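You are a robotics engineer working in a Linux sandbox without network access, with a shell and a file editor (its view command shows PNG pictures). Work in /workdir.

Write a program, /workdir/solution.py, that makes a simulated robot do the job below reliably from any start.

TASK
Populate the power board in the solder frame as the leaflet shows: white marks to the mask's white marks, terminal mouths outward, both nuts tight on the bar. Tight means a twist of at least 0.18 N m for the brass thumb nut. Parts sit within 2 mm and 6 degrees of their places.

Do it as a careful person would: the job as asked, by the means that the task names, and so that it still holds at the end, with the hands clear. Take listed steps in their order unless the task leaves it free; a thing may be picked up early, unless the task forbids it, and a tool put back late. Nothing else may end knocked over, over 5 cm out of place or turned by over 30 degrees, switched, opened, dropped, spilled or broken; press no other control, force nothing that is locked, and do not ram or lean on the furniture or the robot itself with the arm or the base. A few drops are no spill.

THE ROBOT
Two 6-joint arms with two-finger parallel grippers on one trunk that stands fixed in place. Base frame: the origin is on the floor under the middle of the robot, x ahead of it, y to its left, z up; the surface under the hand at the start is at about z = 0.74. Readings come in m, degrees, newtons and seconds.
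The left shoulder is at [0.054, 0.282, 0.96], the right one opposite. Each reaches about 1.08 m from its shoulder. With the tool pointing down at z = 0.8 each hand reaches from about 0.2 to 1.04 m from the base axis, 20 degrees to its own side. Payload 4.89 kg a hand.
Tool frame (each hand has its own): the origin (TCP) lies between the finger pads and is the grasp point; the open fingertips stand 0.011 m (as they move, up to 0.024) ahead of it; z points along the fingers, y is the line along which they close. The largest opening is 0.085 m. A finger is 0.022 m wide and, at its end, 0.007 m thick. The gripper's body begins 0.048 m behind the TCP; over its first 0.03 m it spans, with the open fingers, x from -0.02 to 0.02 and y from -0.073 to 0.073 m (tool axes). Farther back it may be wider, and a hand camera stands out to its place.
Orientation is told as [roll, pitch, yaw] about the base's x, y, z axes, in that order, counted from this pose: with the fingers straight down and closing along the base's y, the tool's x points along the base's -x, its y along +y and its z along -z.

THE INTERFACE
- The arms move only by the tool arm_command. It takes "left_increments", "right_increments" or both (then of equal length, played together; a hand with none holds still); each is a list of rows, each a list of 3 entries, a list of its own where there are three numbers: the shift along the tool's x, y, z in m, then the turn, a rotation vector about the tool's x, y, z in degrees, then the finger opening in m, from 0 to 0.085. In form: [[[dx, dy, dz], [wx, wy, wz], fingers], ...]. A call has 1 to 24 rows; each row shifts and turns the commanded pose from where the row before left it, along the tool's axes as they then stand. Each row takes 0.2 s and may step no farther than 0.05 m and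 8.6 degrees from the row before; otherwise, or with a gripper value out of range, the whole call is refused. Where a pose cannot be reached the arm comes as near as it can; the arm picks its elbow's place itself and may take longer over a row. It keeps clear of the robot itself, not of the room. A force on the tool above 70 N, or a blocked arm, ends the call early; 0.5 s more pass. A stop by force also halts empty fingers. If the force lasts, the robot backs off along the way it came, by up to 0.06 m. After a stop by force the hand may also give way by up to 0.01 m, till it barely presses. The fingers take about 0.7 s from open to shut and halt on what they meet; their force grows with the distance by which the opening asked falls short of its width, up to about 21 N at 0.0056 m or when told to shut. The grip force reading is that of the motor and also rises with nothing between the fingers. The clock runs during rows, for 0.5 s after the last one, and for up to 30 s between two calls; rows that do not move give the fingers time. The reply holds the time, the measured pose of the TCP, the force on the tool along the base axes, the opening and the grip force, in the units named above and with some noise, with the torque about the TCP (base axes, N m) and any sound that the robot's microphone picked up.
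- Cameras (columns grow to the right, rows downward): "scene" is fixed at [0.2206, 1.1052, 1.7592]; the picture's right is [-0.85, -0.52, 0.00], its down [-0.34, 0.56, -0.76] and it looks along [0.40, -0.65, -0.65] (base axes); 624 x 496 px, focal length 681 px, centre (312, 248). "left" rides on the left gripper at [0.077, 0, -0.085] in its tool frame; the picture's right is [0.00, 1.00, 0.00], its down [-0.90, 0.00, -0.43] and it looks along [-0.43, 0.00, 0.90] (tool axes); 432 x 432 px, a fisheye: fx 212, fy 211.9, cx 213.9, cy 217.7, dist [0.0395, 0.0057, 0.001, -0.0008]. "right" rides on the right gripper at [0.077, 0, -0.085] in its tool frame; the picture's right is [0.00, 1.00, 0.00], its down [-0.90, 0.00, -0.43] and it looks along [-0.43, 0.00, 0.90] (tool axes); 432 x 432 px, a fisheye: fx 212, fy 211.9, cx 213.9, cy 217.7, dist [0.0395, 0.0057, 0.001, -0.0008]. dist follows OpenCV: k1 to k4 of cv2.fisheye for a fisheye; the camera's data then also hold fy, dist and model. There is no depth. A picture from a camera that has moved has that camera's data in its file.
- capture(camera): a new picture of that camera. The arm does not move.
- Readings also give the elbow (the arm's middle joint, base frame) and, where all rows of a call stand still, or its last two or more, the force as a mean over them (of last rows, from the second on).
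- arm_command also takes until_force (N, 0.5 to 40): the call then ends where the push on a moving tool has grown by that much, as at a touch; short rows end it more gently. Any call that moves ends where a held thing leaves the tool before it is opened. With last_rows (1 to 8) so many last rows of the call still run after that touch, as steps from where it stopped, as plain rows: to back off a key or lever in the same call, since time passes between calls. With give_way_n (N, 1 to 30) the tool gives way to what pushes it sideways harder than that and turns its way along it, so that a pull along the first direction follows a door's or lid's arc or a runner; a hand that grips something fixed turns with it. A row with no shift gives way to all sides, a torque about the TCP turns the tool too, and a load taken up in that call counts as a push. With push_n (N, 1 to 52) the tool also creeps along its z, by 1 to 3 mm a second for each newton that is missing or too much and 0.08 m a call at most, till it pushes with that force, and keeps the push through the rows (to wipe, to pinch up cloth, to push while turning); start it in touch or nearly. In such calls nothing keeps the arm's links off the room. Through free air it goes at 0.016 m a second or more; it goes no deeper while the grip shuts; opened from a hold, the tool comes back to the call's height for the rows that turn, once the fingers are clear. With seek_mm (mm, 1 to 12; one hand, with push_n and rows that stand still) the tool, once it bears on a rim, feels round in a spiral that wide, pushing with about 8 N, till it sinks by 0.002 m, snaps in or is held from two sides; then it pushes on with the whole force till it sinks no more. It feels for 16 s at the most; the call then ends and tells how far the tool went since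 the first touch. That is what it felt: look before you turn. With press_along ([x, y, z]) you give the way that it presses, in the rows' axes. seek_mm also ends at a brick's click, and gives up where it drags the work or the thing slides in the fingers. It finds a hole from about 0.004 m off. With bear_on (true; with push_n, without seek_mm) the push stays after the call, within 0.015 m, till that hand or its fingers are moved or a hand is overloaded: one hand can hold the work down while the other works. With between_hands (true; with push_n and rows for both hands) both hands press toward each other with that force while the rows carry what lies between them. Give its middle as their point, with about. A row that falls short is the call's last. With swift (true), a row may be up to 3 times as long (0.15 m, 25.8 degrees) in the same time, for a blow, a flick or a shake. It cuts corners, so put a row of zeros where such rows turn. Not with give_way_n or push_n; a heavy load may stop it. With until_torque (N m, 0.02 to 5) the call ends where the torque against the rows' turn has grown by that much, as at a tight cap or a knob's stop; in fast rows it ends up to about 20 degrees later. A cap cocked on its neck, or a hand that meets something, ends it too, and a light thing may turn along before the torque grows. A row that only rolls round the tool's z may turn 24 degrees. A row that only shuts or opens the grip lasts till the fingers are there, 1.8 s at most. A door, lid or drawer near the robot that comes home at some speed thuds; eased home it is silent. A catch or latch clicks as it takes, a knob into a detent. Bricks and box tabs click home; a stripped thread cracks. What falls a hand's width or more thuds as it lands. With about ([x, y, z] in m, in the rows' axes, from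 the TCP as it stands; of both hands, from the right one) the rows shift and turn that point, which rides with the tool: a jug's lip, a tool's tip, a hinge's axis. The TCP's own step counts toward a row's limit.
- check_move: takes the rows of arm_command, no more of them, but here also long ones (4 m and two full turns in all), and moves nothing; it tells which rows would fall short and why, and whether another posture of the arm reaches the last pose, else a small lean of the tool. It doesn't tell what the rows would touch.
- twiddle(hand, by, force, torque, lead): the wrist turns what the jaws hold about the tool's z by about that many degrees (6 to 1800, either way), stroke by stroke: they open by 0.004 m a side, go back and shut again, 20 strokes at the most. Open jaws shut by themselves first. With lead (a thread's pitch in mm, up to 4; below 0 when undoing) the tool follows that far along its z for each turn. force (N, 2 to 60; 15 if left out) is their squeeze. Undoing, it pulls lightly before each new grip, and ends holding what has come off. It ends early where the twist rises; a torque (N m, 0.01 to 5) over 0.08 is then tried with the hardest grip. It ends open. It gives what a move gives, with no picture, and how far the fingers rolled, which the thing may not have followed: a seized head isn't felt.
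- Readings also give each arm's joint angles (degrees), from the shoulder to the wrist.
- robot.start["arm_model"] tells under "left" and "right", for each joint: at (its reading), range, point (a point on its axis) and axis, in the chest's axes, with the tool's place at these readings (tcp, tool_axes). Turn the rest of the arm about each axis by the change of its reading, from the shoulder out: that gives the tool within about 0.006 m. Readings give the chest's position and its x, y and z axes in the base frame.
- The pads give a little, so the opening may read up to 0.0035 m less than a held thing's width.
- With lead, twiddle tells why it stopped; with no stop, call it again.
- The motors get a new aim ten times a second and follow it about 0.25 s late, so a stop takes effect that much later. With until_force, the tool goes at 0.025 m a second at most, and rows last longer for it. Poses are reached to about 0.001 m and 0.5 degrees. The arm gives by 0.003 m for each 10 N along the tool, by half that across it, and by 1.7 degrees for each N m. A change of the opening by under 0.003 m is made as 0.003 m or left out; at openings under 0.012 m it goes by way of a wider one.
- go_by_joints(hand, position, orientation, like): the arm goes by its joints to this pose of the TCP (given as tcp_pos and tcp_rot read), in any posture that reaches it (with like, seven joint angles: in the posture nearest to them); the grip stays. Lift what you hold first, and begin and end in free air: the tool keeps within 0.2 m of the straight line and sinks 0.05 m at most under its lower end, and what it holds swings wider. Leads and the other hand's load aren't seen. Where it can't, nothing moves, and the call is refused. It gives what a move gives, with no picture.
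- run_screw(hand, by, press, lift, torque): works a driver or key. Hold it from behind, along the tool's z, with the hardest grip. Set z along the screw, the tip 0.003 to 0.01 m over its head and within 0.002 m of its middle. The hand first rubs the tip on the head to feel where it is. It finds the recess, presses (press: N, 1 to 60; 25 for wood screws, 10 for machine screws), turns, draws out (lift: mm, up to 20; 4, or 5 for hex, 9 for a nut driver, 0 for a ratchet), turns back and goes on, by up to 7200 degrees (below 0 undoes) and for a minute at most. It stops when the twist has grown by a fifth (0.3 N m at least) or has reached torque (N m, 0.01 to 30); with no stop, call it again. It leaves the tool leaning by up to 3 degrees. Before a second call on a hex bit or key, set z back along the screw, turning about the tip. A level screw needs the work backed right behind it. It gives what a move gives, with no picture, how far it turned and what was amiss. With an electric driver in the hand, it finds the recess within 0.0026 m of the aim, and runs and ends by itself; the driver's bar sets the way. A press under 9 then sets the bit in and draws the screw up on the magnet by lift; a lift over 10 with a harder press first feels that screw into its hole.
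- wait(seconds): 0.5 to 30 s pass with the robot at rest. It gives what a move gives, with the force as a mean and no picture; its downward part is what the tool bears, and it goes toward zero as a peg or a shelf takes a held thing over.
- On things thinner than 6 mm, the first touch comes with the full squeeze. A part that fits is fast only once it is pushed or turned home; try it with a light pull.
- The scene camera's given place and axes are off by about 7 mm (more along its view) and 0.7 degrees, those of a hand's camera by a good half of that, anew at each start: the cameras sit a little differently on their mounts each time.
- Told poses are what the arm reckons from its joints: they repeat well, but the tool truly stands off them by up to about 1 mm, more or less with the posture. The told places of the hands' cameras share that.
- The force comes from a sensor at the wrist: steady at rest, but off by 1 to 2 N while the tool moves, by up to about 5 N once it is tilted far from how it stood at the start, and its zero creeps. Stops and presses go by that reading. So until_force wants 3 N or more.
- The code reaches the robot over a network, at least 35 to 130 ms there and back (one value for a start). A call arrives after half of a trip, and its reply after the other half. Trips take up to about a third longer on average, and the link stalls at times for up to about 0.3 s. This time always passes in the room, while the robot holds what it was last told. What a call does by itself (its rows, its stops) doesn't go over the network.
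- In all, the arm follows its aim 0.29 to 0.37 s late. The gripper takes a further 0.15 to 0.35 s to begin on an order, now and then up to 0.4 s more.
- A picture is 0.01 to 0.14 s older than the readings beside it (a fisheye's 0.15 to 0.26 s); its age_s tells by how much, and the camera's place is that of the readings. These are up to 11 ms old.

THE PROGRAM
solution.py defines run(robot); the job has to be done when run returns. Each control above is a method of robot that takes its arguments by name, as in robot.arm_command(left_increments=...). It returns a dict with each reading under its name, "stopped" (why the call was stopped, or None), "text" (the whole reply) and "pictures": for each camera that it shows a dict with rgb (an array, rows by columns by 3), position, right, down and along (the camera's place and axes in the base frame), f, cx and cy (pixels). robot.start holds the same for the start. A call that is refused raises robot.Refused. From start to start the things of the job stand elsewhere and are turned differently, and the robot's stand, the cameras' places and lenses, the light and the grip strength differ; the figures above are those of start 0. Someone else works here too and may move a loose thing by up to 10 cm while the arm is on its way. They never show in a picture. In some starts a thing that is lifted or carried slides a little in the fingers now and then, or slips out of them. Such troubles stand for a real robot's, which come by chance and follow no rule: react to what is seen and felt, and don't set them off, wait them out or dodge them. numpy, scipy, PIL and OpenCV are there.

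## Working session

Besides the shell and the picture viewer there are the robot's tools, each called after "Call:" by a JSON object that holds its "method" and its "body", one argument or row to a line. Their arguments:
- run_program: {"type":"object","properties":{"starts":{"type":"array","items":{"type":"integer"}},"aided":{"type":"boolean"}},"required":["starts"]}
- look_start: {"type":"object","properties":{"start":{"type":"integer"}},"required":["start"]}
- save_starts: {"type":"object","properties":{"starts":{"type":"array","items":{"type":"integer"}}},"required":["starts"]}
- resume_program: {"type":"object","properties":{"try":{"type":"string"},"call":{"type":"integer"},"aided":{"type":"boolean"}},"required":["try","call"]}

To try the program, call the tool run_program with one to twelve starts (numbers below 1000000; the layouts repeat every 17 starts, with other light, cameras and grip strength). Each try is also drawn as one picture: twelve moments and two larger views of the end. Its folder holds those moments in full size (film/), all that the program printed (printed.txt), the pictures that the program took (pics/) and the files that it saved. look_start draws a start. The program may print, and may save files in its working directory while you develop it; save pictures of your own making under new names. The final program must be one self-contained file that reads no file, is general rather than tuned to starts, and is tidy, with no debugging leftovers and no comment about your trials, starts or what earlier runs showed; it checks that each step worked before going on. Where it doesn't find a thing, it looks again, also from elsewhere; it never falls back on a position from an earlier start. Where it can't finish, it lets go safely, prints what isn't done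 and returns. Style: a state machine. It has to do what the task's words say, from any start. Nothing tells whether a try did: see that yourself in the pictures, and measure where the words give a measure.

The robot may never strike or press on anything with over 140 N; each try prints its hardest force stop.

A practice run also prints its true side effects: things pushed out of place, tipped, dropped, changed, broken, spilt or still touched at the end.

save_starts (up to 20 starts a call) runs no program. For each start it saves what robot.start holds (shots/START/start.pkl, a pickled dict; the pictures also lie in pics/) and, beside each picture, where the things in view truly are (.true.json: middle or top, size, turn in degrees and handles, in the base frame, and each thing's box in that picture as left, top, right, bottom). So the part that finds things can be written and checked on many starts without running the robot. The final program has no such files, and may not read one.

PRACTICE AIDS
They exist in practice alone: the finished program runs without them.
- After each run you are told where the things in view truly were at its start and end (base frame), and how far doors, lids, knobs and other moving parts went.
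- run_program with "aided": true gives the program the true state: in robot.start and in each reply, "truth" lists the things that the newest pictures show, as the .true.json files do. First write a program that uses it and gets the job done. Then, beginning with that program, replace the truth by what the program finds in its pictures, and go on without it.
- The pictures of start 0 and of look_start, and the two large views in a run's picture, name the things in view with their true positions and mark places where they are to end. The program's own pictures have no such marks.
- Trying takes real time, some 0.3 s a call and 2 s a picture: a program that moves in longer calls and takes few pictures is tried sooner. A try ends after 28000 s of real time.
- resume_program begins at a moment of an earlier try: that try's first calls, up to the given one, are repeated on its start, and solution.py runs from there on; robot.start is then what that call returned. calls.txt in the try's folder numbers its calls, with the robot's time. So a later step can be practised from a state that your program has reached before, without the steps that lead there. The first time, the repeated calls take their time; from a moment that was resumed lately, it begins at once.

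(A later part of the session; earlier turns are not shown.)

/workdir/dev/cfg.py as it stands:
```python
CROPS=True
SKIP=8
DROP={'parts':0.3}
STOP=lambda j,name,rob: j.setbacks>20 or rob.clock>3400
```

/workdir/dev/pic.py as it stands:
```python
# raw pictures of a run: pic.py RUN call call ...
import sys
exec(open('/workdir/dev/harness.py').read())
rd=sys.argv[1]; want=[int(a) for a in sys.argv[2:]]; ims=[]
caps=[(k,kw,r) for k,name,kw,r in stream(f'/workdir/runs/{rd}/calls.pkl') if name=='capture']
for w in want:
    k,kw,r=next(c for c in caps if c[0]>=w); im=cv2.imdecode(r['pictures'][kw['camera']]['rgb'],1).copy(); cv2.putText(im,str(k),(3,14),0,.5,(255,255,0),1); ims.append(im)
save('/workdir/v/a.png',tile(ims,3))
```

```bash
cd /workdir; cat src/g_arm.py
```

```text
# ---------------------------------------------------------------- moving an arm

SAFE, LOW = TABLE + 0.072, TABLE + 0.064
ROW_STEP, ROW_TURN, ROWS = 0.046, 8.2, 24


def heading_of(side, T):
    across = posture(side, T)["across"] * [1, 1 if side == "left" else -1, 1]
    return np.degrees(np.arctan2(-across[0], across[1]))


def wrist_rotation(side, heading, nod, swing, roll):
    """The tool's rotation for these joint values (the inverse of posture)."""
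    across = around(heading + 90.0)
    nod, swing, roll = np.radians([nod, swing, roll])
    link = around(float(heading)) * np.cos(nod) + Z * np.sin(nod)
    z = np.cross(across, link) * np.cos(swing) + across * np.sin(swing)
    x = -link * np.cos(roll) + np.cross(z, link) * np.sin(roll)
    mirror = np.array([1, 1 if side == "left" else -1, 1])
    return axes(np.cross(z * mirror, x * mirror), z * mirror)[:3, :3]


def gaze(target, yaw, tilt, distance, aside=0.0):
    """The tool pose from which its camera has the target just clear of the fingers, or aside of them."""
    camera = (turn(Z, yaw) @ turn(Y, -tilt))[:3, :3] @ HAND_DOWN @ LENS_AXES
    return pose(camera, target - distance * camera @ unit(np.array([aside, -0.12, 1]))) @ inv(pose(LENS_AXES, LENS))


def within_reach(side, T, spare=0.004):
    """The pose (or stack of poses), drawn in toward the shoulder as far as the arm needs."""
    T = T.copy()
    hip = HIP * [1, 1 if side == "left" else -1, 1]
    for _ in range(3):
        q = posture(side, T)
        T[..., :3, 3] -= unit((q["centre"] - hip) * [1, 1, 0]) * np.maximum(spare - q["spare"], 0)[..., None]
    return T


def squared(kind, T):
    """A thing's pose in the tool's frame as the shutting pads leave it: flat between them and in their middle."""
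    y = T[1, :3]
    closing, solid = max(kind.faces + kind.ends, key=lambda face: abs(face[0] @ y))
    closing = unit(y * [1, 1, 0]) if kind.round and not closing[2] else closing * np.sign(closing @ y)
    middle = (solid.max(0) + solid.min(0)) / 2
    rot = cv2.Rodrigues(np.cross(T[:3, :3] @ closing, Y))[0] @ T[:3, :3]
    return pose(rot, put(T, middle) * [1, 0, 1] - rot @ middle)


class Setback(Exception):
    """A move went otherwise than planned."""


class Dropped(Setback):
    """The held thing has left the fingers."""


class Arm:
    """One arm with its gripper and camera. held is the thing in its fingers and grip that thing's pose in the tool."""

    def __init__(self, robot, side, world):
        self.robot, self.side, self.world = robot, side, world
        self.rest = tool_pose([0.55, 0.48 if side == "left" else -0.48, 1.0], [0, 0, 0])
        self.opening, self.held, self.grip, self.width = WIDEST, None, None, 0.0
        self.mount, self.cast, self.blur, self.lenses = np.eye(4), None, 8, []
        self.partner = None
        self.note(robot.start)
        self.aim = self.T

    def note(self, reply):
        key = self.side + "_"
        self.T = tool_pose(reply[key + "tcp_pos"], reply[key + "tcp_rot"])
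        self.force = np.array(reply[key + "contact_force"])
        self.torque = np.array(reply[key + "wrist_torque"])
        self.gap = reply[key + "finger_gap"]
        if self.held:
            self.held.T = self.T @ self.grip

    def torque_about(self, point):
        """The torque on the tool about the upright through a point."""
        return (self.torque + np.cross(self.T[:3, 3] - point, self.force))[2]

    def send(self, poses, still=0, **options):
        """Go through these poses; returns why the robot ended the move early, if it did.

        The next move starts from the pose that was reached, unless the fingers may have drawn the tool aside.
        """
        rows, last, stopped = [], self.aim, None
        for T in poses:
            step = inv(last) @ T
            rows.append([step[:3, 3].tolist(), np.degrees(cv2.Rodrigues(step[:3, :3])[0].ravel()).tolist(),
                         self.opening])
            last = T
        rows += [[[0.0] * 3, [0.0] * 3, self.opening]] * still
        while rows and not stopped:
            reply = self.robot.arm_command(**{self.side + "_increments": rows[:ROWS]}, **options)
            rows, stopped = rows[ROWS:], reply["stopped"]
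            self.note(reply)
        if stopped or len(poses) and (self.opening or self.held):
            last = self.T if stopped or apart(last, self.T) > 2 * MM else between(last, self.T, 0.7)
        self.aim = last
        if self.held and self.gap < self.width - 5 * MM:
            raise Dropped(f"the {self.held.kind.name} slipped out")
        if stopped and (not options or "blocked" in stopped):
            raise Setback(stopped)
        return stopped

    def follow(self, corners, step=ROW_STEP, **options):
        poses, last = [], self.aim
        for T in corners:
            n = int(max(apart(last, T) / step, angle_between(last, T) / ROW_TURN)) + 1
            poses += [between(last, T, (k + 1) / n) for k in range(n)]
            last = T
        return self.send(poses, **options)

    def feel(self, goal, force=4.0):
        """Go straight to the goal, ever more slowly, until a touch; returns how far short of it the tool stopped."""
        start, length = self.aim, max(apart(self.aim, goal), MM)
        left = np.r_[np.arange(0, 0.012, 0.002), np.arange(0.012, 0.2, 0.005)]
        shares = 1 - left[left < length][::-1] / length
        if angle_between(start, goal) * shares[0] > ROW_TURN or angle_between(start, goal) > ROW_TURN * length / 0.005:
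            raise Setback("the tool is turned too far from its aim")
        self.send([between(start, goal, share) for share in shares], still=1, until_force=force)
        return float((goal[:3, 3] - self.T[:3, 3]) @ unit(goal[:3, 3] - start[:3, 3]))

    def spin(self, poses, **options):
        """Go through poses that lie 10 degrees apart round the upright; a pure roll may take them two at a time."""
        if abs(poses[0][2, 2]) > 0.9999:
            return self.send([poses[0], *poses[len(poses) % 2 + 1::2]], **options)
        return self.send([poses[0]] + [between(a, b, share) for a, b in zip(poses, poses[1:]) for share in (0.5, 1)],
                         **options)

    def fingers(self, opening):
        self.opening = float(np.clip(opening, 0, WIDEST))
        self.send([], still=2)

    def shut(self, thing, width):
        """Shut the fingers on a thing; False if they do not meet its width."""
        self.fingers(0.0)
        if not width - 4 * MM < self.gap < width + 1.5 * MM:
            return False
        self.held, self.grip, self.width = thing, squared(thing.kind, inv(self.T) @ thing.T), width
        return True

    def let_go(self, play=4 * MM):
        self.held = None
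        self.fingers(self.width + play)

    def corners(self):
        load = [put(self.grip, self.held.kind.corners)] if self.held else []
        return np.vstack(gripper_pieces(self.gap) + gripper_pieces(self.gap if load else self.opening) + load)

    def lifted(self, T, floor=SAFE):
        """The pose, raised until the wrist, the gripper and its load are above the floor."""
        lowest = min(put(T, self.corners())[:, 2].min(), posture(self.side, T)["underside"])
        return within_reach(self.side, raised(T, max(floor - lowest, 0)))

    def travel(self, goal, floor=SAFE, still=2):
        """Up, across above the floor within the wrist's range and clear of the leaflet, and down to the goal."""
        start, end, corners = self.lifted(self.aim, floor), self.lifted(goal, floor), self.corners()
        joints = [np.array([heading_of(self.side, T)] + [posture(self.side, T)[k] for k in ("nod", "swing", "roll")])
                  for T in (start, end)]
        swing = joints[1] - joints[0]
        n = int(max(apart(start, end) / (0.85 * ROW_STEP), 1.1 * angle_between(start, end) / ROW_TURN,
                    1.1 * np.linalg.norm([*swing[1:3], swing[3] + swing[0]]) / ROW_TURN)) + 1
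        way = [start] * (apart(start, self.aim) > MM)
        for share in np.arange(1, n) / n:
            T = self.lifted(pose(wrist_rotation(self.side, *(joints[0] + share * swing)),
                                 between(start, end, share)[:3, 3]), floor)
            while self.world.leaflet_room(put(T, corners)).min() < 0.008:
                T = shift(-0.004 * self.world.leaflet[:3, 1]) @ T
            way.append(T)
        self.follow(way + [end] * (apart(end, goal) > MM) + [goal], still=still)
        if apart(self.T, goal) > 3 * MM or angle_between(self.T, goal) > 2:
            self.follow([goal], still=2)
        if apart(self.T, goal) > 4 * MM or angle_between(self.T, goal) > 3:
            raise Setback("the arm fell short")

    def back_off(self, distance):
        """Draw the tool back along its own axis."""
        self.follow([within_reach(self.side, self.aim @ shift(0, 0, -distance))], step=0.025, still=2)

    def rise(self, floor=SAFE):
        self.follow([within_reach(self.side, raised(self.aim, 0.025)), self.lifted(raised(self.aim, 0.025), floor)],
                    step=0.02, still=2)

    def park(self):
        if apart(self.T, self.rest) > 0.02:
            self.travel(self.rest, still=0)

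    def look(self):
        """A colour-balanced picture with both grippers marked as blocked."""
        view = View(self.robot.capture(camera=self.side)["pictures"][self.side], self.mount)
        self.lenses.append(inv(self.T) @ view.told)
        lens = np.mean(self.lenses, 0)
        view.tool = view.told @ inv(pose(Rotation.from_matrix(lens[:3, :3]).as_matrix(), lens[:3, 3]))
        view.arm, other = self, self.partner
        fingers = gripper_pieces(max(self.gap, self.width - MM) if self.held else self.gap)[:11]
        view = view.without([put(view.tool, piece) for piece in fingers], self.blur)
        if apart(other.T, self.T) < 0.3:
            view = view.without([put(other.T, piece) for piece in gripper_pieces(other.gap)], self.blur + 1)
        if self.cast is None:
            spots = view.project(block(np.arange(0.68, 0.95, 0.01), np.arange(-0.4, 0.6, 0.01), [TABLE]))
            colours = view.read(view.rgb, spots)[view.clear(spots)] + 1
            self.cast = view.table_tint(np.median(np.log(colours[:, ::2] / colours[:, 1:2]), 0), (0.05, 0.04, 0.03))[0]
        view.balance(self.cast)
        return view

    def fit_grip(self, views, wide=False, marks=True):
        """Refit how the held thing sits in the fingers, and with marks which way round; returns the share of its
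        edges that agree, and the offset at which the other arm's camera sees it."""
        kind, pivot = self.held.kind, shift(0, 0, tip_reach(self.width) - 0.006)
        spread = np.r_[1.5 * MM, 0.4 * MM, 1.5 * MM, 0.012, 0.07, 0.012, [0.8 * MM] * 3]
        views = [view.moved(self.T @ inv(view.tool)) if view.arm is self else view for view in views]

        def fit(grip, freedom=1.0):
            def place(x, k):
                return shift(x[6:] * (views[k].arm is not self)) @ self.T @ pivot @ twist(x) @ inv(pivot) @ grip

            x, share = fit_outline(views, kind.edges, place, spread * ([freedom] * 6 + [1] * 3), (4, 3, 2, 1.5))
            return share, pivot @ twist(x) @ inv(pivot) @ grip, x[6:]

        starts = [(0, 0, 0)] + wide * [(x, z, a) for x in (-4, 0, 4) for z in (-4, 0, 4, 8) for a in (-24, -12, 0, 12, 24)]
        fits = [fit(pivot @ shift(x * MM, 0, z * MM) @ turn(Y, a) @ inv(pivot) @ self.grip) for x, z, a in starts]
        loose = max(fits, key=lambda item: item[0] - 8 * outline_gap(kind, item[1], self.grip))
        firm = fit(self.grip, 0.06)
        share, grip, offset = firm if firm[0] > max(loose[0] - 0.08, 0.55) else loose
        if share > 0.45:
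            views = [view if view.arm is self else view.moved(shift(-offset)) for view in views]
            self.held.T = self.T @ grip
            if marks and kind in PARTS:
                self.held.T = orient(kind, self.held.T, views, 0.3 + min(self.held.sureness, 0.6))[0]
            self.grip = inv(self.T) @ self.held.T
        return share, offset
```

```bash
cd /workdir; cat src/h_grips.py
```

```text
# ---------------------------------------------------------------- choosing grips

NO_WAY = -99.0
PICK_PLAY, PLACE_PLAY, NUT_OPENING = 5 * MM, 2.5 * MM, 34 * MM


@lru_cache
def gripper_points(width, play):
    """Points on the edges of a gripper that stands open by play around a thing of this width."""
    points = []
    for k, piece in enumerate(gripper_pieces(width + play)):
        faces = ConvexHull(piece).simplices
        for a, b in {tuple(sorted(pair)) for pair in np.vstack([faces[:, :2], faces[:, 1:], faces[:, ::2]])}:
            if k < 2 and min(piece[a, 2], piece[b, 2]) < piece[:, 2].max() and np.any(piece[a, :2] != piece[b, :2]):
                continue
            step = 0.0025 if k < 4 else 0.008 if k < 11 else 0.02
            points.append(np.linspace(piece[a], piece[b], int(np.linalg.norm(piece[a] - piece[b]) / step) + 2))
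    points = np.vstack(points) + (tip_reach(width) - tip_reach(width + play)) * Z
    return points[np.unique(np.round(points / (1.2 * MM)), axis=0, return_index=True)[1]]


@lru_cache
def gripper_boxes(width):
    """Middles and half sizes of boxes that hold the gripper as it comes, shuts, opens and leaves."""
    boxes = []
    for k, (shut, wide) in enumerate(zip(gripper_pieces(width), gripper_pieces(width + 8 * MM))):
        both, margin = np.vstack([shut, wide, wide - 0.025 * Z]), (0.7 if k < 4 else 3) * MM
        boxes.append([(both.max(0) + both.min(0)) / 2, np.ptp(both, axis=0) / 2 + margin])
    return np.array(boxes, np.float32).transpose(1, 0, 2)


def grippers_clear(steps, width, other_width, count=None, spare=0.0):
    """For a stack of poses of one gripper in the frame of another: do their first pieces stay apart?"""
    def parted(R, t, mine, theirs):
        centres, sizes = theirs[0] @ R.transpose(0, 2, 1) + t[:, None], theirs[1] @ abs(R).transpose(0, 2, 1)
        return (abs(centres[:, None] - mine[0][:, None]) > sizes[:, None] + mine[1][:, None] + spare).any(3)

    a, b = gripper_boxes(width)[:, :count], gripper_boxes(other_width)[:, :count]
    R, t = steps[:, :3, :3].astype(np.float32), steps[:, :3, 3].astype(np.float32)
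    back = parted(R.transpose(0, 2, 1), -np.einsum("nij,ni->nj", R, t), b, a)
    return (parted(R, t, a, b) | back.transpose(0, 2, 1)).all((1, 2))


class Grips:
    """Ways to hold a thing: tool poses in its frame, the width between the pads, and how firm the hold is.

    With rake, the tool stands that far off the thing's middle, and the shutting fingers draw the thing in.
    """

    def __init__(self, tools, widths, merits, rake=0.0):
        self.tools, self.widths, self.merits, self.rake = np.array(tools), np.array(widths), np.array(merits), rake

    def __getitem__(self, chosen):
        return Grips(self.tools[chosen], self.widths[chosen], self.merits[chosen], self.rake)

    def raking(self, rake):
        return Grips(np.concatenate([self.tools @ shift(0, way * rake, 0) for way in (1, -1)]),
                     np.tile(self.widths, 2), np.tile(self.merits, 2), rake)


def contact_patch(solid, closing, up):
    """Points of the face that a pad bears on, moved to the solid's middle plane."""
    across, depth = np.cross(up, closing), solid @ closing
    face = solid[depth > depth.max() - 0.45 * MM] @ np.array([across, up]).T
    grid = block(np.arange(-24, 24.1), np.arange(-23.5, 40), [0])[:, :2] * MM + [face[:, 0].mean(), 0]
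    grid = grid[inside(face, grid, 0.2 * MM)]
    return grid[:, :1] * across + grid[:, 1:] * up + (depth.max() + depth.min()) / 2 * closing


def pad_depth(points, tools, width):
    """For a stack of tool poses: how far within the pads' outline these points lie."""
    p = np.einsum("npi,nij->npj", points - tools[:, None, :3, 3], tools[:, :3, :3])
    behind = tip_reach(width) - p[..., 2]
    return np.minimum.reduce([11 * MM - abs(p[..., 0]), behind, 37 * MM - behind])


def hold_merit(patch, tools, width):
    """For a stack of tool poses: how well the pads hold this patch against turning and pushing."""
    depth = pad_depth(patch, tools, width)
    weight = (depth > MM) + 1e-9
    middle = weight @ patch / weight.sum(1)[:, None]
    spread = np.sqrt(np.sum(weight * np.sum((patch - middle[:, None]) ** 2, 2), 1) / weight.sum(1))
    lever = np.linalg.norm((middle - patch.mean(0))[:, :2], axis=1)
    merit = np.minimum(spread / (4.5 * MM), 1) + 0.5 * np.minimum(depth.max(1) / (8 * MM), 1) - lever / (25 * MM)
    return np.where((depth.max(1) > 3.5 * MM) & (spread > 1.8 * MM), merit, NO_WAY)


@lru_cache
def grips_of(kind, endwise):
    """The grips on a kind's sides, or those on its top and its leads."""
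    tools, widths, merits, up = [], [], [], Y if endwise else Z
    tilts = range(-180, 180, 15) if kind in PARTS else range(-50, 51, 10)
    for closing, solid in kind.ends if endwise else kind.faces:
        width, patch = round(float(np.ptp(solid @ closing)), 4), contact_patch(solid, closing, up)
        width = next((known for known in set(widths) if abs(known - width) < 0.5 * MM), width)
        poses = []
        for tilt in tilts:
            T = axes(closing, -up, patch.mean(0)) @ turn(Y, tilt)
            first = put(inv(T), patch)[:, 2].min() - 0.5 * MM - tip_reach(width)
            poses += [T @ shift(aside * MM, 0, first + depth * MM)
                      for aside in range(-16, 17, 4) for depth in (5, 7.5, 10, 13, 16, 20, 25)]
        poses = np.array(poses)
        merit = hold_merit(patch, poses, width)
        if endwise:
            leads = np.array([[x, y, 0] for x, y in kind.leads]) * MM * (not kind.round)
            merit[pad_depth(leads, poses, width).max(1) < 2.5 * MM] = NO_WAY
        poses, merit = poses[merit > 0], merit[merit > 0]
        poses, merit = np.concatenate([poses, poses @ turn(Z, 180)]), np.tile(merit, 2)
        for other in kind.solids:
            if not inside(other, patch.mean(0)[None])[0]:
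                corners = np.vstack(gripper_pieces(width)) if kind in LARGE else gripper_points(width, 0.0)[::2]
                points = corners @ poses[:, :3, :3].transpose(0, 2, 1) + poses[:, None, :3, 3]
                clear = (points[..., 2].min(1) > other[:, 2].max() + 3 * MM if kind in LARGE
                         else ~inside(other, points, 0.2 * MM).any(1))
                poses, merit = poses[clear], merit[clear]
        tools, widths, merits = tools + list(poses), widths + [width] * len(poses), merits + list(merit)
    if kind.borders:
        tools = np.array(tools)
        stripe_shows = np.clip(1.5 * unit(tools[:, :2, :3] @ LENS)[:, 0], -1, 0) * (tools[:, 2, 2] < -0.55)
        merits = merits - 0.3 * stripe_shows - 0.15
    return Grips(tools, widths, merits)


def grips_for(thing, endwise=False):
    """The grips of its kind; on a round thing that lies, so turned that some of them close level."""
    grips, up = grips_of(thing.kind, endwise), thing.T[2, :3]
    if not thing.kind.borders or abs(up[2]) > 0.9:
        return grips
    return Grips(turn(Z, np.degrees(np.arctan2(up[1], up[0]))) @ grips.tools, grips.widths, grips.merits)


def last_resorts(thing):
    """Sets of grips for a part that no plain grip can take: by its ends, and raking it in."""
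    sides, ends = grips_for(thing), [grips_for(thing, True)] if thing.kind.ends else []
    return ends + [grips.raking(rake * MM) for rake in (10, 19) for grips in [sides] + ends]


def ease(side, tools):
    """For a stack of tool poses: up to 0 the more easily the arm takes them, NO_WAY if it cannot."""
    q = posture(side, tools)
    value = (np.minimum(q["spare"] / 0.03, 1) - 1) * 0.25 - (q["roll"] / 166) ** 4 * 0.2 - (q["swing"] / 72) ** 4 * 0.3
    return np.where(reaches(side, tools), value, NO_WAY)


def rate(side, T, grips, relief, play, enough):
    """How good each grip is for taking or leaving a thing at pose T; enough is the room that would do."""
    tools = T @ grips.tools
    tilt = np.degrees(np.arccos(np.clip(-tools[:, 2, 2], -1, 1)))
    value = np.full(len(tools), NO_WAY)
    k = np.flatnonzero(tilt < 56)
    value[k] = (grips.merits[k] - 0.8 * (tilt[k] / 45) ** 2 - 0.6 * abs(tools[k, 2, 1]) * (T[2, 2] < 0.9)
                + np.minimum(ease(side, tools[k]), ease(side, raised(tools[k], 0.03))))
    for width in np.unique(grips.widths):
        points = gripper_points(width, play)
        for sample in (points[points[:, 2] > points[:, 2].max() - MM], points[::7], points) if relief else ():
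            k = np.flatnonzero((value > NO_WAY / 2) & (grips.widths == width))
            room = np.concatenate([relief.room(tools[part], sample) for part in np.array_split(k, len(k) // 800 + 1)])
            value[k] += np.where(room > 0, (np.minimum(room / enough, 1) - 1) * (sample is points), NO_WAY)
    return value


def rate_pick(side, thing, grips, relief):
    """How good each grip is for taking a thing. Over a tray, the other hand must be able to hold that down."""
    value = np.min([rate(side, thing.T, grips, relief, PICK_PLAY + more, 4 * MM)
                    for more in {0.0, grips.rake, 2 * grips.rake}], 0)
    if relief.world.tray_of(thing):
        tools = thing.T @ grips.tools
        value[tools[:, 1, 2] * (1 if side == "left" else -1) > 0.2] = NO_WAY
        pin = plan_pin(relief.world, other_side(side), thing, tools[np.argmax(value)], grips.widths[np.argmax(value)])
        value += 4 * min(pin[1] - 0.5, 0) if pin else NO_WAY
    return value


def rate_place(side, goals, grips, relief, sink=1.2 * MM, play=PLACE_PLAY):
    """For each grip, the value of the best of these equally good goals, and which that is.

    sink and play are what is kept in hand for a grip that turns out deeper or wider than it was meant.
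    """
    values = np.array([rate(side, raised(goal, -sink), grips, relief, play, 2 * MM) for goal in goals])
    return values.max(0), values.argmax(0)


def meeting(left, right, station):
    """Given both tools' poses in a held thing's frame: its easiest pose over the station, or None."""
    down, across = unit(left[:3, 2] + right[:3, 2]), unit(right[:3, 2] - left[:3, 2])
    poses = np.array([turn(Z, a) @ turn(Y, b) @ turn(X, c) @ axes(Y, -Z) @ inv(axes(across, down))
                      for a in (0, 20, -20, 40, -40) for b in (0, 20, -20, 40, -40) for c in (0, 15, -15)])
    corners = np.vstack([put(tool, np.vstack(gripper_pieces(0.04))) for tool in (left, right)])
    poses[:, :3, 3] = station
    poses[:, 2, 3] = SAFE - (poses[:, 2, :3] @ corners.T).min(1)
    value = -0.003 * np.array([angle_between(poses[0], T) for T in poses]) - 3 * (poses[:, 2, 3] - SAFE)
    for side, tool in zip(SIDES, (left, right)):
        value += np.minimum(ease(side, poses @ tool), ease(side, poses @ tool @ shift(0, 0, -0.09)))
    return poses[np.argmax(value)] if value.max() > NO_WAY / 2 else None


def spread_sample(values, count):
    """Indices of usable values: all of the best ones, and ever fewer of the rest."""
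    order = np.argsort(-values)[:np.sum(values > NO_WAY / 2)]
    return order[np.unique((np.linspace(0, 1, count) ** 2 * (len(order) - 1)).astype(int))] if len(order) else order


def best_handover(side, giving, give_values, taking, take_values, station, spare=0.0):
    """The best pair of grips for passing a thing from this side's hand to the other: (value, give, take, pose)."""
    givers = spread_sample(give_values, 260)
    takers = spread_sample(take_values, 260 if len(givers) > 20 else 3000)
    a, b = (index.ravel() for index in np.meshgrid(givers, takers))
    facing = np.sum(giving.tools[a, :3, 2] * taking.tools[b, :3, 2], 1)
    value = give_values[a] + take_values[b] - 0.4 * facing ** 2
    order = np.argsort(-value)
    order = order[(facing[order] < 0.58) & (facing[order] > -0.72)]
    tries = 0
    for chunk in np.array_split(order, len(order) // 1500 + 1):
        steps = np.linalg.inv(giving.tools[a[chunk]]) @ taking.tools[b[chunk]]
        widths = np.c_[giving.widths[a[chunk]], taking.widths[b[chunk]]]
        clear = np.ones(len(chunk), bool)
        for pair in np.unique(widths, axis=0):
            for count in (4, None):
                k = clear & (widths == pair).all(1)
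                clear[k] = grippers_clear(steps[k], *pair, count, spare)
        for k in chunk[clear]:
            tools = [giving.tools[a[k]], taking.tools[b[k]]]
            T, tries = meeting(*(tools if side == "left" else tools[::-1]), station), tries + 1
            if T is not None:
                return value[k], a[k], b[k], T
            if tries > 60:
                return None
    return None


def other_side(side):
    return SIDES[side == "left"]


def plan_carry(world, thing, grips, goals, station=None, sink=1.2 * MM):
    """The best first grip for bringing a thing to one of the goals: (value, side, grip), or None.

    With a station, the thing may be passed from hand to hand there.
    """
    here, there = Relief(world, thing.at, thing), Relief(world, goals[0][:3, 3], thing)
    picks = {side: rate_pick(side, thing, grips, here) for side in SIDES}
    places = {side: rate_place(side, goals, grips, there, sink)[0] for side in SIDES}
    plans = []
    for side in SIDES:
        direct = picks[side] + places[side]
        plans.append((direct.max(), side, np.argmax(direct)))
        if station is not None:
            pair = best_handover(side, grips, picks[side], grips, places[other_side(side)], station, MM)
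            plans += [(pair[0] - 0.7, side, pair[1])] if pair else []
    value, side, k = max(plans)
    return (value, side, grips[[k]]) if value > NO_WAY / 2 else None


def open_space(world, skip):
    """A chart of how far each cell is from the table's edge and from the things on it."""
    free = world.table.astype(np.uint8)
    for thing in world.things:
        if thing not in skip:
            paint(free, thing.T, thing.kind.corners, 0)
    return cv2.distanceTransform(free, cv2.DIST_L2, 5) * CHART_STEP


def middle_ground(points):
    """Up to 0 the better both arms reach these points from above."""
    return -sum(np.maximum(np.linalg.norm(points[..., :2] - HIP[:2] * [1, s], axis=-1) - 0.84, 0) for s in (1, -1)) * 6


def choose_station(world):
    """A place that both arms reach and where a part that slips lands on the table, off the frame."""
    points = chart_points(0.0)
    space = open_space(world, [thing for thing in world.things if thing.kind is not FRAME])
    value = np.minimum(space, 0.09) * 12 + middle_ground(points) - 2.5 * abs(points[..., 1]) - (points[..., 0] < 0.64)
    return points[np.unravel_index(np.argmax(value), CHART_SHAPE)]


def resting_spots(world, kind, lie, skip, count=1200):
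    """Poses, turned from lie about the upright, at which a thing lies free; and how good each is."""
    small, space = kind in PARTS, open_space(world, skip)
    corners = put(pose(lie[:3, :3]), kind.corners)
    rim = along_loop(corners[hull_order(corners[:, :2])] * [1, 1, 0], 0.008)[0]
    cells = chart_points(0.0)[::5, ::5][space[::5, ::5] > 0.008]
    liking = middle_ground(cells) * (1 if small else 0.2) - np.linalg.norm((cells - lie[:3, 3])[:, :2], axis=1)
    turns = np.array([turn(Z, yaw) for yaw in range(0, 360, 30 if small else 15)])
    room = np.array([space[chart_cells(cells[:, None] + put(T, np.vstack([rim, rim * 0.7, rim * 0.35])))].min(1)
                     for T in turns])
    k, cell = np.nonzero(room > 0.005)
    values = np.minimum(room[k, cell] / (0.03 if small else 0.015), 1) + liking[cell]
    best = np.argsort(-values)[:count * 3:3]
    poses = turns[k[best]] @ lie
    poses[:, :3, 3] = cells[cell[best]] - corners[:, 2].min() * Z
    return poses, values[best]


def best_reach(side, poses, grips, values):
    """For a stack of poses of a thing: the best value that this arm gets there with one of these grips."""
    k = spread_sample(values, 40)
    tools = poses[:, None] @ grips.tools[k]
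    return np.max(values[k] + ease(side, tools), 1, initial=NO_WAY)


def plan_shift(world, thing, grips, goals, station):
    """A free spot to put a thing down first, from which it can be brought to a goal: (spot, plan), or None."""
    here = Relief(world, thing.at, thing)
    picks = {side: rate_pick(side, thing, grips, here) for side in SIDES}
    if max(values.max() for values in picks.values()) < NO_WAY / 2:
        return None
    poses, values = resting_spots(world, thing.kind, thing.T, [thing] * (thing.kind in LARGE))
    values = values + np.maximum(*(best_reach(side, poses, grips, picks[side]) for side in SIDES))
    if goals and thing.kind in LARGE:
        there = Relief(world, goals[0][:3, 3], thing)
        ends = {side: rate_place(side, goals, grips, there)[0] for side in SIDES}
        values = values + np.maximum(*(best_reach(side, poses, grips, ends[side]) for side in SIDES))
    was, tried = thing.T, []
    for spot in poses[np.argsort(-values)[:np.sum(values > NO_WAY / 2)]]:
        if len(tried) < 6 and all(apart(spot, T) > 0.03 or angle_between(spot, T) > 40 for T in tried):
            tried.append(spot)
            plan, thing.T = plan_carry(world, thing, grips, [spot], sink=-MM), spot
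            onward = plan and (not goals or plan_carry(world, thing, grips_for(thing), goals, station))
            thing.T = was
            if onward:
                return spot, plan
    return None


def plan_pin(world, side, thing, tool, width):
    """How this side's shut fingers hold down the tray of a part that the other hand's tool draws out:
    (tool pose, the share of its push that holds against the pull), or None."""
    tray = world.tray_of(thing)
    half = FOAM.corners.max(0)
    spots = block(*(np.linspace(-1, 1, n) * (size - 0.012) for n, size in zip((14, 9), half)), [half[2]])
    part = put(inv(tray.T), thing.at)
    levers = np.min([(half[:2] + way * spots[:, :2]) / np.maximum(half[:2] + way * part[:2], MM) for way in (1, -1)], (0, 2))
    hands = np.array([turn(Z, yaw) @ turn(Y, tilt) @ pose(HAND_DOWN) @ turn(Z, roll) @ shift(0, 0, -tip_reach(0.0))
                      for yaw in range(0, 360, 20) for tilt in (20, 35, 50) for roll in (0, 90, 180, 270)])
    tools = np.array([shift(spot) for spot in put(tray.T, spots)])[:, None] @ hands
    wrists = [posture(arm, T)["centre"] for arm, T in ((side, tools), (other_side(side), tool))]
    apart_y = (wrists[0] - wrists[1])[..., 1] * (1 if side == "left" else -1)
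    value = (np.log(np.minimum(levers, 0.7))[:, None] + 0.6 * tools[..., 2, 2] ** 2 + np.where(apart_y > 0.2, 0, NO_WAY)
             + np.minimum(ease(side, tools), ease(side, tools @ shift(0, 0, -0.08)))).ravel()
    best = np.argsort(-value)[:np.sum(value > NO_WAY / 2)]
    relief = Relief(world, tray.at, tray)
    for chunk in np.array_split(best, len(best) // 300 + 1):
        poses = tools.reshape(-1, 4, 4)[chunk]
        free = relief.room(poses, gripper_points(0.0, 0.0)) > 3 * MM
        for lift in (0.0, 0.03):
            free &= grippers_clear(inv(raised(tool, lift)) @ poses, width, 0.0, None, 0.008)
        if free.any():
            return poses[free][0], levers[chunk[free][0] // len(hands)]
    return None


def plan_stroke(world, side, nut):
    """The longest run of tool poses, 10 degrees apart, in which this arm can turn a nut clockwise on its stud."""
    relief, best = Relief(world, nut.at, nut), []
    for tilt in (0, 10, -10, 20, -20, 30, -30):
        grip = axes(Y, -Z) @ turn(Y, tilt) @ shift(0, 0, 3.5 * MM - tip_reach(0.025))
        tools = np.array([flat(*nut.at, yaw_of(nut.T) - yaw) @ grip for yaw in range(0, 720, 10)])
        usable = reaches(side, raised(tools, -THREAD)) & reaches(side, raised(tools, 0.015))
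        usable &= relief.room(raised(tools, -THREAD), gripper_points(0.025, NUT_OPENING - 0.025)) > 0
        roll, run = posture(side, tools)["roll"], []
        for k, T in enumerate(tools):
            run = run + [T] if usable[k] and (abs(roll[k] - roll[k - 1]) < 90 if run else k % 3 == 0) else []
            best = run if len(run) > len(best) + 3 * (tilt != 0) else best
    return np.array(best[:(len(best) - 1) // 3 * 3 + 1])


def choose_gazes(world, side, target, distance, count, facing=0 * Z):
    """Tool poses that show a point from well spread sides, in the order of the wrist's roll; and their worth."""
    choices = np.array(list(product(range(-180, 180, 20), (-25, -10, 5, 20, 32, 44), distance * np.array([1, 1.2, 1.5]),
                                    (-0.75, 0, 0.75))))
    tools = np.array([gaze(target, *choice) for choice in choices])
    points, rays = gripper_points(WIDEST, 0.0)[::3], unit(tools[:, :3, :3] @ LENS + tools[:, :3, 3] - target)
    value = (ease(side, tools) - abs(np.degrees(np.arccos(rays[:, 2])) - 38) / 45
             - 1.2 * (choices[:, 2] / distance - 1) - 0.4 * abs(choices[:, 3]))
    low = (tools[:, 2, :3] @ points.T).min(1) + tools[:, 2, 3]
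    value[(low < LOW) | (world.leaflet_room(points @ tools[:, :3, :3].transpose(0, 2, 1)
                                            + tools[:, None, :3, 3]).min(1) < 0.012)] = NO_WAY
    tops = world.heights([thing for thing in world.things if thing.kind in LARGE or thing.distance(target) > 0])
    sights = (target + block((-0.007, 0.007), (-0.007, 0.007), [0])[:, None, None]
              + rays[:, None] * np.arange(0.012, 0.08, 0.004)[:, None])
    value += 3 * rays @ facing - 2 * (tops[chart_cells(sights)] > sights[..., 2] - TABLE).any(2).mean(0)
    chosen, spread, worth = [], np.ones(len(tools)), 0.0
    while len(chosen) < count and value.max() > NO_WAY / 2:
        chosen.append(np.argmax(value + 2.2 * spread))
        worth += 3 + value[chosen[-1]] + 2.2 * spread[chosen[-1]]
        spread = np.minimum(spread, np.linalg.norm(rays - rays[chosen[-1]], axis=1) * (count / 3.3))
        value[chosen[-1]] = NO_WAY
    return sorted(tools[chosen], key=lambda T: posture(side, T)["roll"]), worth
```

```bash
cd /workdir; cat dev/lg.sh; cat dev/rep.py; sh dev/lg.sh 035_start18 355 440 | cut -c1-220 | head -80
```

```text
#!/bin/bash
# short log: lg.sh RUN [from-call] [to-call]
awk -v a=${2:-0} -v b=${3:-99999} '/^#/{n=substr($1,2)+0} n>=a&&n<=b' /workdir/runs/$1/log.txt | sed -E 's/ row [0-9]+ \((left|right) hand\): / /; s/the force on the tool changed by as much as was asked.*/touch/; s/; the commanded pose.*//; s/large capacitor/big/g; s/ capacitor//g; s/off \[0\. 0\. 0\.\] //; s/ +/ /g; s/\[ /[/g; s/ \]/]/g' | grep -v -E "identify.*None|until_force.*touch|CARRY|CHOOSE|LOOK_AGAIN|PLAN " | cut -c1-140
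# replay a run offline (robot replies as recorded) and show the log: rep.py RUN FROMCALL [TOCALL] [grep]
import sys,re
exec(open('/workdir/dev/harness.py').read()); LOG[0]=io.StringIO(); CFG['CROPS']=True
to=int(sys.argv[3]) if len(sys.argv)>3 else 1e9
rd=sys.argv[1]; n0=int(sys.argv[2])
CFG.pop('STOP',0)
snaps=[(k,s) for k,s,b in stream(f'/workdir/runs/{rd}/snaps.pkl') if n0<=k<to]
calls={k:(name,kw,r) for k,name,kw,r in stream(f'/workdir/runs/{rd}/calls.pkl')}; calls[0]=calls[min(calls)]
want=sys.argv[5].split(',') if len(sys.argv)>5 else None
for k,s,b in stream(f'/workdir/runs/{rd}/snaps.pkl'):
    if n0<=k<to and (s in want if want else s not in('choose','plan','carry','look_again')):
        j=loads(b,Rec(None,k,calls))
        try: log('   ->',getattr(j,s)())
        except (Stop,Setback) as e: log('STOP',e)
for l in LOG[0].getvalue().split('\n'):
    if re.search(sys.argv[4] if len(sys.argv)>4 else '.',l): _print(l[:170])
if CROPS: save('/workdir/v/a.png',tile(CROPS[:48],8))
 plan right tilt 1 w [27.] merit [1.23] spot None
#362 t796 PICK film
 confirm True [-1.2 -0.1 -0.4]
 feel short -0.5
 shut True gap 26.9 width 27.0 F [-1.2 -0.1 0.4]
 fit_grip right 1 share 1.00 move [-1.3 -0.1 0.5] [0.6 1.6 -0.5] gap 26.9
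#369 t807 HAND_OVER film
 INJECTED drop at [647. -58. 829.] gap 0.0
Setback in state hand_over: the film slipped out
#371 t812 FIND_DROPPED film
 identify red [644. -82.] film@[642. -83. 746.] z[-0.64 0.76 0.] x[0.76 0.64 0.] m1.88 s0.8
 TRUE now red film [645. -84. 746.] -139.0 90
 TRUE now red film [892. 95. 759.] -85.0 0
#378 t826 LOOK film
 identify red [642. -82.] film@[643. -82. 746.] z[-0.65 0.76 -0.] x[0.76 0.65 0.] m1.83 s1.1
#386 t846 LOOK film
 identify red [644. -82.] film@[642. -82. 746.] z[-0.65 0.76 -0.] x[0.76 0.65 -0.] m1.79 s1.1
#394 t866 LOOK film
 identify red [642. -82.] film@[642. -82. 746.] z[-0.65 0.76 -0.] x[-0.76 -0.65 0.] m1.79 s1.1
#402 t886 LOOK film
 identify red [644. -82.] film@[642. -82. 746.] z[-0.65 0.76 -0.] x[0.76 0.65 -0.] m1.85 s1.1
#410 t905 LOOK film
 identify red [644. -82.] film@[643. -82. 746.] z[-0.64 0.76 -0.] x[0.76 0.64 0.] m1.84 s1.1
#418 t925 LOOK film
 identify red [644. -82.] film@[643. -82. 746.] z[-0.66 0.75 -0.] x[0.75 0.66 0.] m1.81 s1.1
#426 t944 LOOK film
 identify red [644. -82.] film@[643. -82. 746.] z[-0.65 0.76 -0.] x[-0.76 -0.65 -0.] m1.77 s1.1
STOP SKIPPED film
#434 t964 LOOK transformer
 identify blue [644. 328.] transformer@[644. 328. 758.] z[-0. 0. 1.] x[-0.77 0.64 -0.] m1.91 s0.8
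 identify black [698. 346.] relay@[699. 345. 747.] z[-0.67 -0.75 0.] x[0.75 -0.67 0.] m1.55 s1.2
```

```bash
cd /workdir; cat dev/harness.py
```

```text
# dev harness: records replies, logs states, snapshots the job. MODE in /workdir/dev/cfg.py
import io, os, builtins, traceback, zlib
exec(open('/workdir/dev/base.py').read())
CFG={}; exec(open('/workdir/dev/cfg.py').read(),CFG)
KINDS={k.name:k for k in list(PARTS)+list(LARGE)}
CLS=dict(Job=Job,Arm=Arm,World=World,Thing=Thing,Step=Step,Grips=Grips,View=View)
def _mk(n): return CLS[n].__new__(CLS[n])
class Pk(pickle.Pickler):
    def persistent_id(s,o):
        if isinstance(o,Kind): return ('kind',o.name)
        if isinstance(o,Rec): return ('robot',)
        if isinstance(o,type) and o.__name__ in CLS: return ('cls',o.__name__)
        if o is _mk: return ('mk',)
    def reducer_override(s,o):
        if type(o).__name__ in CLS and not isinstance(o,type): return _mk,(type(o).__name__,),o.__dict__
        return NotImplemented
def dumps(o): b=io.BytesIO(); Pk(b).dump(o); return zlib.compress(b.getvalue(),1)
def loads(b,robot):
    u=pickle.Unpickler(io.BytesIO(zlib.decompress(b))); u.persistent_load=lambda p: KINDS[p[1]] if p[0]=='kind' else robot if p[0]=='robot' else _mk if p[0]=='mk' else CLS[p[1]]
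    return u.load()
class Stop(BaseException): pass
class Refused_(Exception): pass
class Rec:
    def __init__(s,robot,n=0,replay=None):
        s.r,s.n,s.replay=robot,n,replay; s.clock=(robot.start['clock'] if robot else 0); s.truth={}
        s.start=robot.start if robot else replay[0][2]; s.Refused=robot.Refused if robot else Refused_
        s.f=open('calls.pkl','wb') if robot else None
        if robot: s.keep('start',{},s.start)
    def keep(s,name,kw,r):
        r=dict(r); r['pictures']={k:dict(p,rgb=cv2.imencode('.png',np.ascontiguousarray(p['rgb']))[1]) for k,p in (r.get('pictures') or {}).items() if name=='capture'}
        pickle.dump((s.n,name,kw,r),s.f); s.f.flush()
    def call(s,name,kw):
        if s.replay:
            if s.n+1 not in s.replay or s.replay[s.n+1][0]!=name: raise Stop('diverged at %d'%(s.n+1))
            s.n+=1; r=dict(s.replay[s.n][2]); r['pictures']={k:dict(p,rgb=cv2.imdecode(p['rgb'],1)) for k,p in r['pictures'].items()}
        else:
            r=getattr(s.r,name)(**kw); s.n+=1; s.keep(name,kw,r)
        s.clock=r.get('clock',s.clock); s.last=r
        if name=='capture' and r.get('truth'): s.truth=r['truth']
        side=[k[:-11] for k in kw if k.endswith('_increments')]
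        snd=[l for l in r['text'].split('\n') if 'sound' in l.lower() or 'hear' in l.lower() or 'microph' in l.lower()]
        if side and (r['stopped'] or snd): log('    #%d %s %s F%s %s %s'%(s.n,side[0],{k:v for k,v in kw.items() if 'incr' not in k and k!='press_along'},r[side[0]+'_contact_force'],(r['stopped'] or '')[:170].replace('stopped in ',''),snd or ''))
        return r
    def __getattr__(s,name):
        if name.startswith('__'): raise AttributeError(name)
        return lambda **kw: s.call(name,kw)
LOG=[None]; _print=builtins.print
def log(*a): _print(*a,file=LOG[0],flush=True)
print=log
def mm(v): return (np.array(v)*1000).round(1)
def six(T): return np.r_[T[:3,3]*1000,np.degrees(cv2.Rodrigues(T[:3,:3])[0].ravel())].round(1)
def tilt(T): return round(float(np.degrees(np.arccos(np.clip(abs(T[2,2]),0,1)))))
def show(t): return '%s@%s z%s x%s m%.2f s%.1f'%(t.kind.name,mm(t.at).round(),t.T[:3,2].round(2),t.T[:3,0].round(2),t.merit,t.sureness)
CROPS=[]
def hook(cls,name,after):
    f=getattr(cls,name)
    def g(self,*a,**k):
        pre=copy.copy(getattr(a[0],'T',None)) if a and isinstance(a[0],Thing) else copy.copy(getattr(self,'grip',None))
        r=f(self,*a,**k); after(self,a,r,pre); return r
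    setattr(cls,name,g)
def crop(views,T,kind,text,tools=None):
    if CFG.get('CROPS'):
        for i,v in enumerate(views):
            P=T if tools is None else tools[i]
            CROPS.append(zoom(v,P[:3,3],.065 if kind in PARTS else .3,CFG.get('SIZE',200),[(P,kind.edges+kind.borders)],put(P,[[-.008,0,kind.top]]),True,text))
def h_grip(a,args,r,pre):
    d=a.grip@inv(pre); log('    fit_grip',a.side,len(args[0]),'share %.2f'%r[0],'move',mm(a.grip[:3,3]-pre[:3,3]),six(d)[3:],'off',mm(r[1]),'gap',mm(a.gap))
    crop(args[0],None,a.held.kind,'grip #%d %.2f'%(a.robot.n,r[0]),[v.tool@a.grip if v.arm is a else shift(r[1])@a.held.T for v in args[0]])
hook(Arm,'fit_grip',h_grip)
hook(Arm,'feel',lambda a,args,r,pre: log('    feel short %.1f'%(r*1000),*args[1:]))
hook(Arm,'shut',lambda a,args,r,pre: log('    shut',r,'gap',mm(a.gap),'width',mm(args[1]),'F',a.force))
hook(World,'confirm',lambda w,a,r,pre:(log('    confirm',r,mm(a[0].at-pre[:3,3])),crop([a[1]],a[0].T,a[0].kind,'confirm %s'%r)))
hook(World,'misplacement',lambda w,a,r,pre:(log('    sits',len(a[2]),r and '%.1fmm %.1fdeg'%(r[0]*1000,r[1]),six(a[0].T@inv(w.frame.T@a[1]))[3:],mm(a[0].at-(w.frame.T@a[1])[:3,3]),'s%.2f'%a[0].sureness),crop(a[2],a[0].T,a[0].kind,'sits')))
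def h_truth(w,a,r,pre):
    tr=ROB[0].truth if ROB[0] else None
    if tr and a[0].kind in PARTS:
        t=min(tr,key=lambda t:np.linalg.norm(np.array(t['centre'])[:2]-a[0].at[:2])); g=w.frame.T@a[1]
        log('    TRUE',t['name'],mm(np.array(t['centre'])-g[:3,3]),'yaw-goal %.1f'%wrap(t['yaw']-yaw_of(g)),'tilt',t['tilt'])
ROB=[None]
hook(World,'misplacement',h_truth)
hook(World,'fit_large',lambda w,a,r,pre: log('    fit_large',a[0].kind.name,len(a[1]),'%.2f'%r,mm(a[0].at-pre[:3,3]),'yaw %.2f'%wrap(yaw_of(a[0].T)-yaw_of(pre))))
hook(World,'identify',lambda w,a,r,pre:(log('    identify',a[0],mm(a[1][:2]),r and show(r)),r and a[3]==FINE and crop(views_of(a[1],a[2]),r.T,r.kind,'id %.2f s%.1f'%(r.merit,r.sureness))))
hook(Job,'seat',lambda j,a,r,pre: log('    seat',r,'off',mm((j.arm.T-a[0])[:3,3]),'F',j.arm.force,'tilt',tilt(j.arm.T)))
hook(Job,'plan',lambda j,a,r,pre: r=='pick' and log('    plan',j.arm.side,'tilt',tilt(j.thing.T@j.grip.tools[0]),'w',mm(j.grip.widths),'merit',j.grip.merits.round(2),'spot',None if j.spot is None else mm(j.spot[:3,3])))
hook(Job,'calibrate',lambda j,a,r,pre: log('    mounts',*[(six(x.mount),x.cast) for x in j.arms.values()],'leaflet',mm(j.world.leaflet[:3,3]),'station',j.station,*['\n      '+show(t) for t in j.world.things if t.kind in LARGE]))
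STATES='calibrate survey find_frame choose look plan pick draw_out look_again carry inspect hand_over put_in check straighten put_aside set_down take_nut tighten find_dropped recover finish'.split()+CFG.get('MORE',[])
SNAP=[None]; COUNT={}
def wrap_state(name):
    f=getattr(Job,name)
    def g(j):
        rob=j.arms['left'].robot; COUNT[name]=COUNT.get(name,0)+1
        if SNAP[0]: pickle.dump((rob.n,name,dumps(j)),SNAP[0]); SNAP[0].flush()
        ROB[0]=rob
        if name=='choose' and CFG.get('FIRST'): CFG['FIRST'](j,globals())
        if CFG.get('STOP') and CFG['STOP'](j,name,rob): raise Stop('stop rule')
        if CFG.get('SKIP') and name in('choose','look','look_again') and j.todo and j.step.tries>CFG['SKIP'] and not any(a.held for a in j.arms.values()):
            log('STOP SKIPPED',j.step.kind.name)
            if j.step.kind in LARGE: raise Stop('stuck')
            j.todo.pop(0); j.surveys=1; return 'choose'
        log('#%d t%.0f %s %s%s'%(rob.n,rob.clock,name.upper(),j.thing.kind.name if j.thing and name!='choose' else j.todo and j.step.kind.name,' (aside)'*j.aside))
        return f(j)
    setattr(Job,name,g)
for _n in STATES: wrap_state(_n)
def stream(p):
    f=open(p,'rb')
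    while True:
        try: yield pickle.load(f)
        except EOFError: return
def snapshot(rundir,n,robot,state=None):
    return loads([b for k,s,b in stream(f'/workdir/runs/{rundir}/snaps.pkl') if k==n and state in(None,s)][0],robot)
def drive(j):
    try: j.run()
    except Stop as e: log('STOP',e)
    except Exception: log(traceback.format_exc()); _print(traceback.format_exc()[-700:])
def run(robot):
    LOG[0]=open('log.txt','w'); SNAP[0]=open('snaps.pkl','wb'); t0=time.time(); c0=time.process_time()
    if robot.start['clock']>0.5:
        d,n,*s=CFG['RESUME']; rec=Rec(robot,n); j=snapshot(d,n,rec,*s)
        if CFG.get('TWEAK'): CFG['TWEAK'](j,globals())
    else: rec=Rec(robot); j=Job(rec)
    drive(j)
    if CROPS: pickle.dump([cv2.imencode('.png',c)[1] for c in CROPS],open('crops.pkl','wb'))
    _print('left',[s.kind.name for s in j.todo],'setbacks',j.setbacks,{k:v for k,v in COUNT.items() if k in('survey','find_frame','look_again','inspect','hand_over','put_aside','find_dropped','straighten','set_down')},'real %.0f cpu %.0f'%(time.time()-t0,time.process_time()-c0))
def replay(rundir,n=0,state=None):
    calls={k:(name,kw,r) for k,name,kw,r in stream(f'/workdir/runs/{rundir}/calls.pkl')}; calls[0]=calls[min(calls)]
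    rec=Rec(None,n,calls); return snapshot(rundir,n,rec,state)
_sp=Arm.spin
def _spin(a,poses,**o):
    M=a.torque[2]; r=_sp(a,poses,**o)
    if a.opening==0: log('    spin',len(poses),o.get('until_torque'),'stop' if r else '-','gap',mm(a.gap),'F',a.force,'Mz %.2f'%(a.torque[2]-M),'z %.1f'%(a.T[2,3]*1000),'tilt',tilt(a.T))
    return r
Arm.spin=_spin
Grips.rake=0.0

_ta=Arm.torque_about; TW=[]
def _tq(a,p):
    r=_ta(a,p); TW.append(r)
    if len(TW)==11: log('    twists',(TW-np.linspace(TW[0],TW[-1],11)).round(2),'idle %.2f %.2f'%(TW[0],TW[-1])); TW.clear()
    return r
Arm.torque_about=_tq
hook(World,'fit_leaning',lambda w,a,r,pre: log('    fit_leaning sits',a[0].kind.name,'%.2f'%r[1]))

# practice only: let go of the held thing in mid-carry, to exercise the recovery
_send=Arm.send; DROPPED=set(); JOB=[None]
_jr=Job.run
def _run(j): JOB[0]=j; _jr(j)
Job.run=_run
def _drop_send(a,poses,still=0,**o):
    j=JOB[0]; p=CFG.get('DROP',{}).get(a.held.kind.name,CFG.get('DROP',{}).get('parts',0) if a.held.kind in PARTS else 0) if a.held else 0
    if p and j and not o and len(poses)>6 and not a.partner.held and len(j.todo) not in DROPPED and j.state in('put_in','put_aside','hand_over','inspect'):
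        rng=np.random.default_rng([a.robot.n,int(abs(a.world.frame.at[1])*1e2),CFG.get('SEED',0)])
        if rng.random()<p:
            DROPPED.add(len(j.todo)); k=int(rng.integers(0,min(len(poses),22)-2)); rows=[]; last=a.aim
            for i,T in enumerate(poses[:k+3]):
                s=inv(last)@T; last=T
                rows.append([s[:3,3].tolist(),np.degrees(cv2.Rodrigues(s[:3,:3])[0].ravel()).tolist(),0.0 if i<k else a.width+.012])
            a.robot.arm_command(**{a.side+'_increments':rows})
            a.note(a.robot.arm_command(**{a.side+'_increments':[[[0.]*3,[0.]*3,0.0]]*3})); a.aim=a.T
            log('    INJECTED drop at',mm(a.held.at).round(),'gap',mm(a.gap))
            if a.gap<a.width-5*MM: raise Dropped('the %s slipped out'%a.held.kind.name)
            return a.follow([poses[-1]],still=still)
    return _send(a,poses,still,**o)
Arm.send=_drop_send
def h_dropped(j,a,r,pre):
    tr=j.arms['left'].robot.truth
    for t in tr or []:
        if j.thing.kind.name.split()[0] in t['name']: log('    TRUE now',t['name'],mm(t['centre']),t['yaw'],t['tilt'])
hook(Job,'find_dropped',h_dropped)
```

```bash
cd /workdir; awk '/^#/{n=substr($1,2)+0} n>=371&&n<=400' runs/035_start18/log.txt | cut -c1-200; python3 dev/pic.py 035_start18 380 382 384 386
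```

```text
#371 t812 FIND_DROPPED film capacitor
    identify red [644. -82.] film capacitor@[642. -83. 746.] z[-0.64  0.76  0.  ] x[0.76 0.64 0.  ] m1.88 s0.8
    identify black [792.  76.] None
    identify black [824.  80.] None
    TRUE now red film capacitor [645. -84. 746.] -139.0 90
    TRUE now red film capacitor [892.  95. 759.] -85.0 0
#378 t826 LOOK_AGAIN film capacitor
#378 t826 LOOK film capacitor
    identify red [642. -82.] film capacitor@[643. -82. 746.] z[-0.65  0.76 -0.  ] x[0.76 0.65 0.  ] m1.83 s1.1
#386 t846 PLAN film capacitor
#386 t846 CHOOSE film capacitor
#386 t846 LOOK film capacitor
    identify red [644. -82.] film capacitor@[642. -82. 746.] z[-0.65  0.76 -0.  ] x[ 0.76  0.65 -0.  ] m1.79 s1.1
#394 t866 PLAN film capacitor
#394 t866 CHOOSE film capacitor
#394 t866 LOOK film capacitor
    identify red [642. -82.] film capacitor@[642. -82. 746.] z[-0.65  0.76 -0.  ] x[-0.76 -0.65  0.  ] m1.79 s1.1
```

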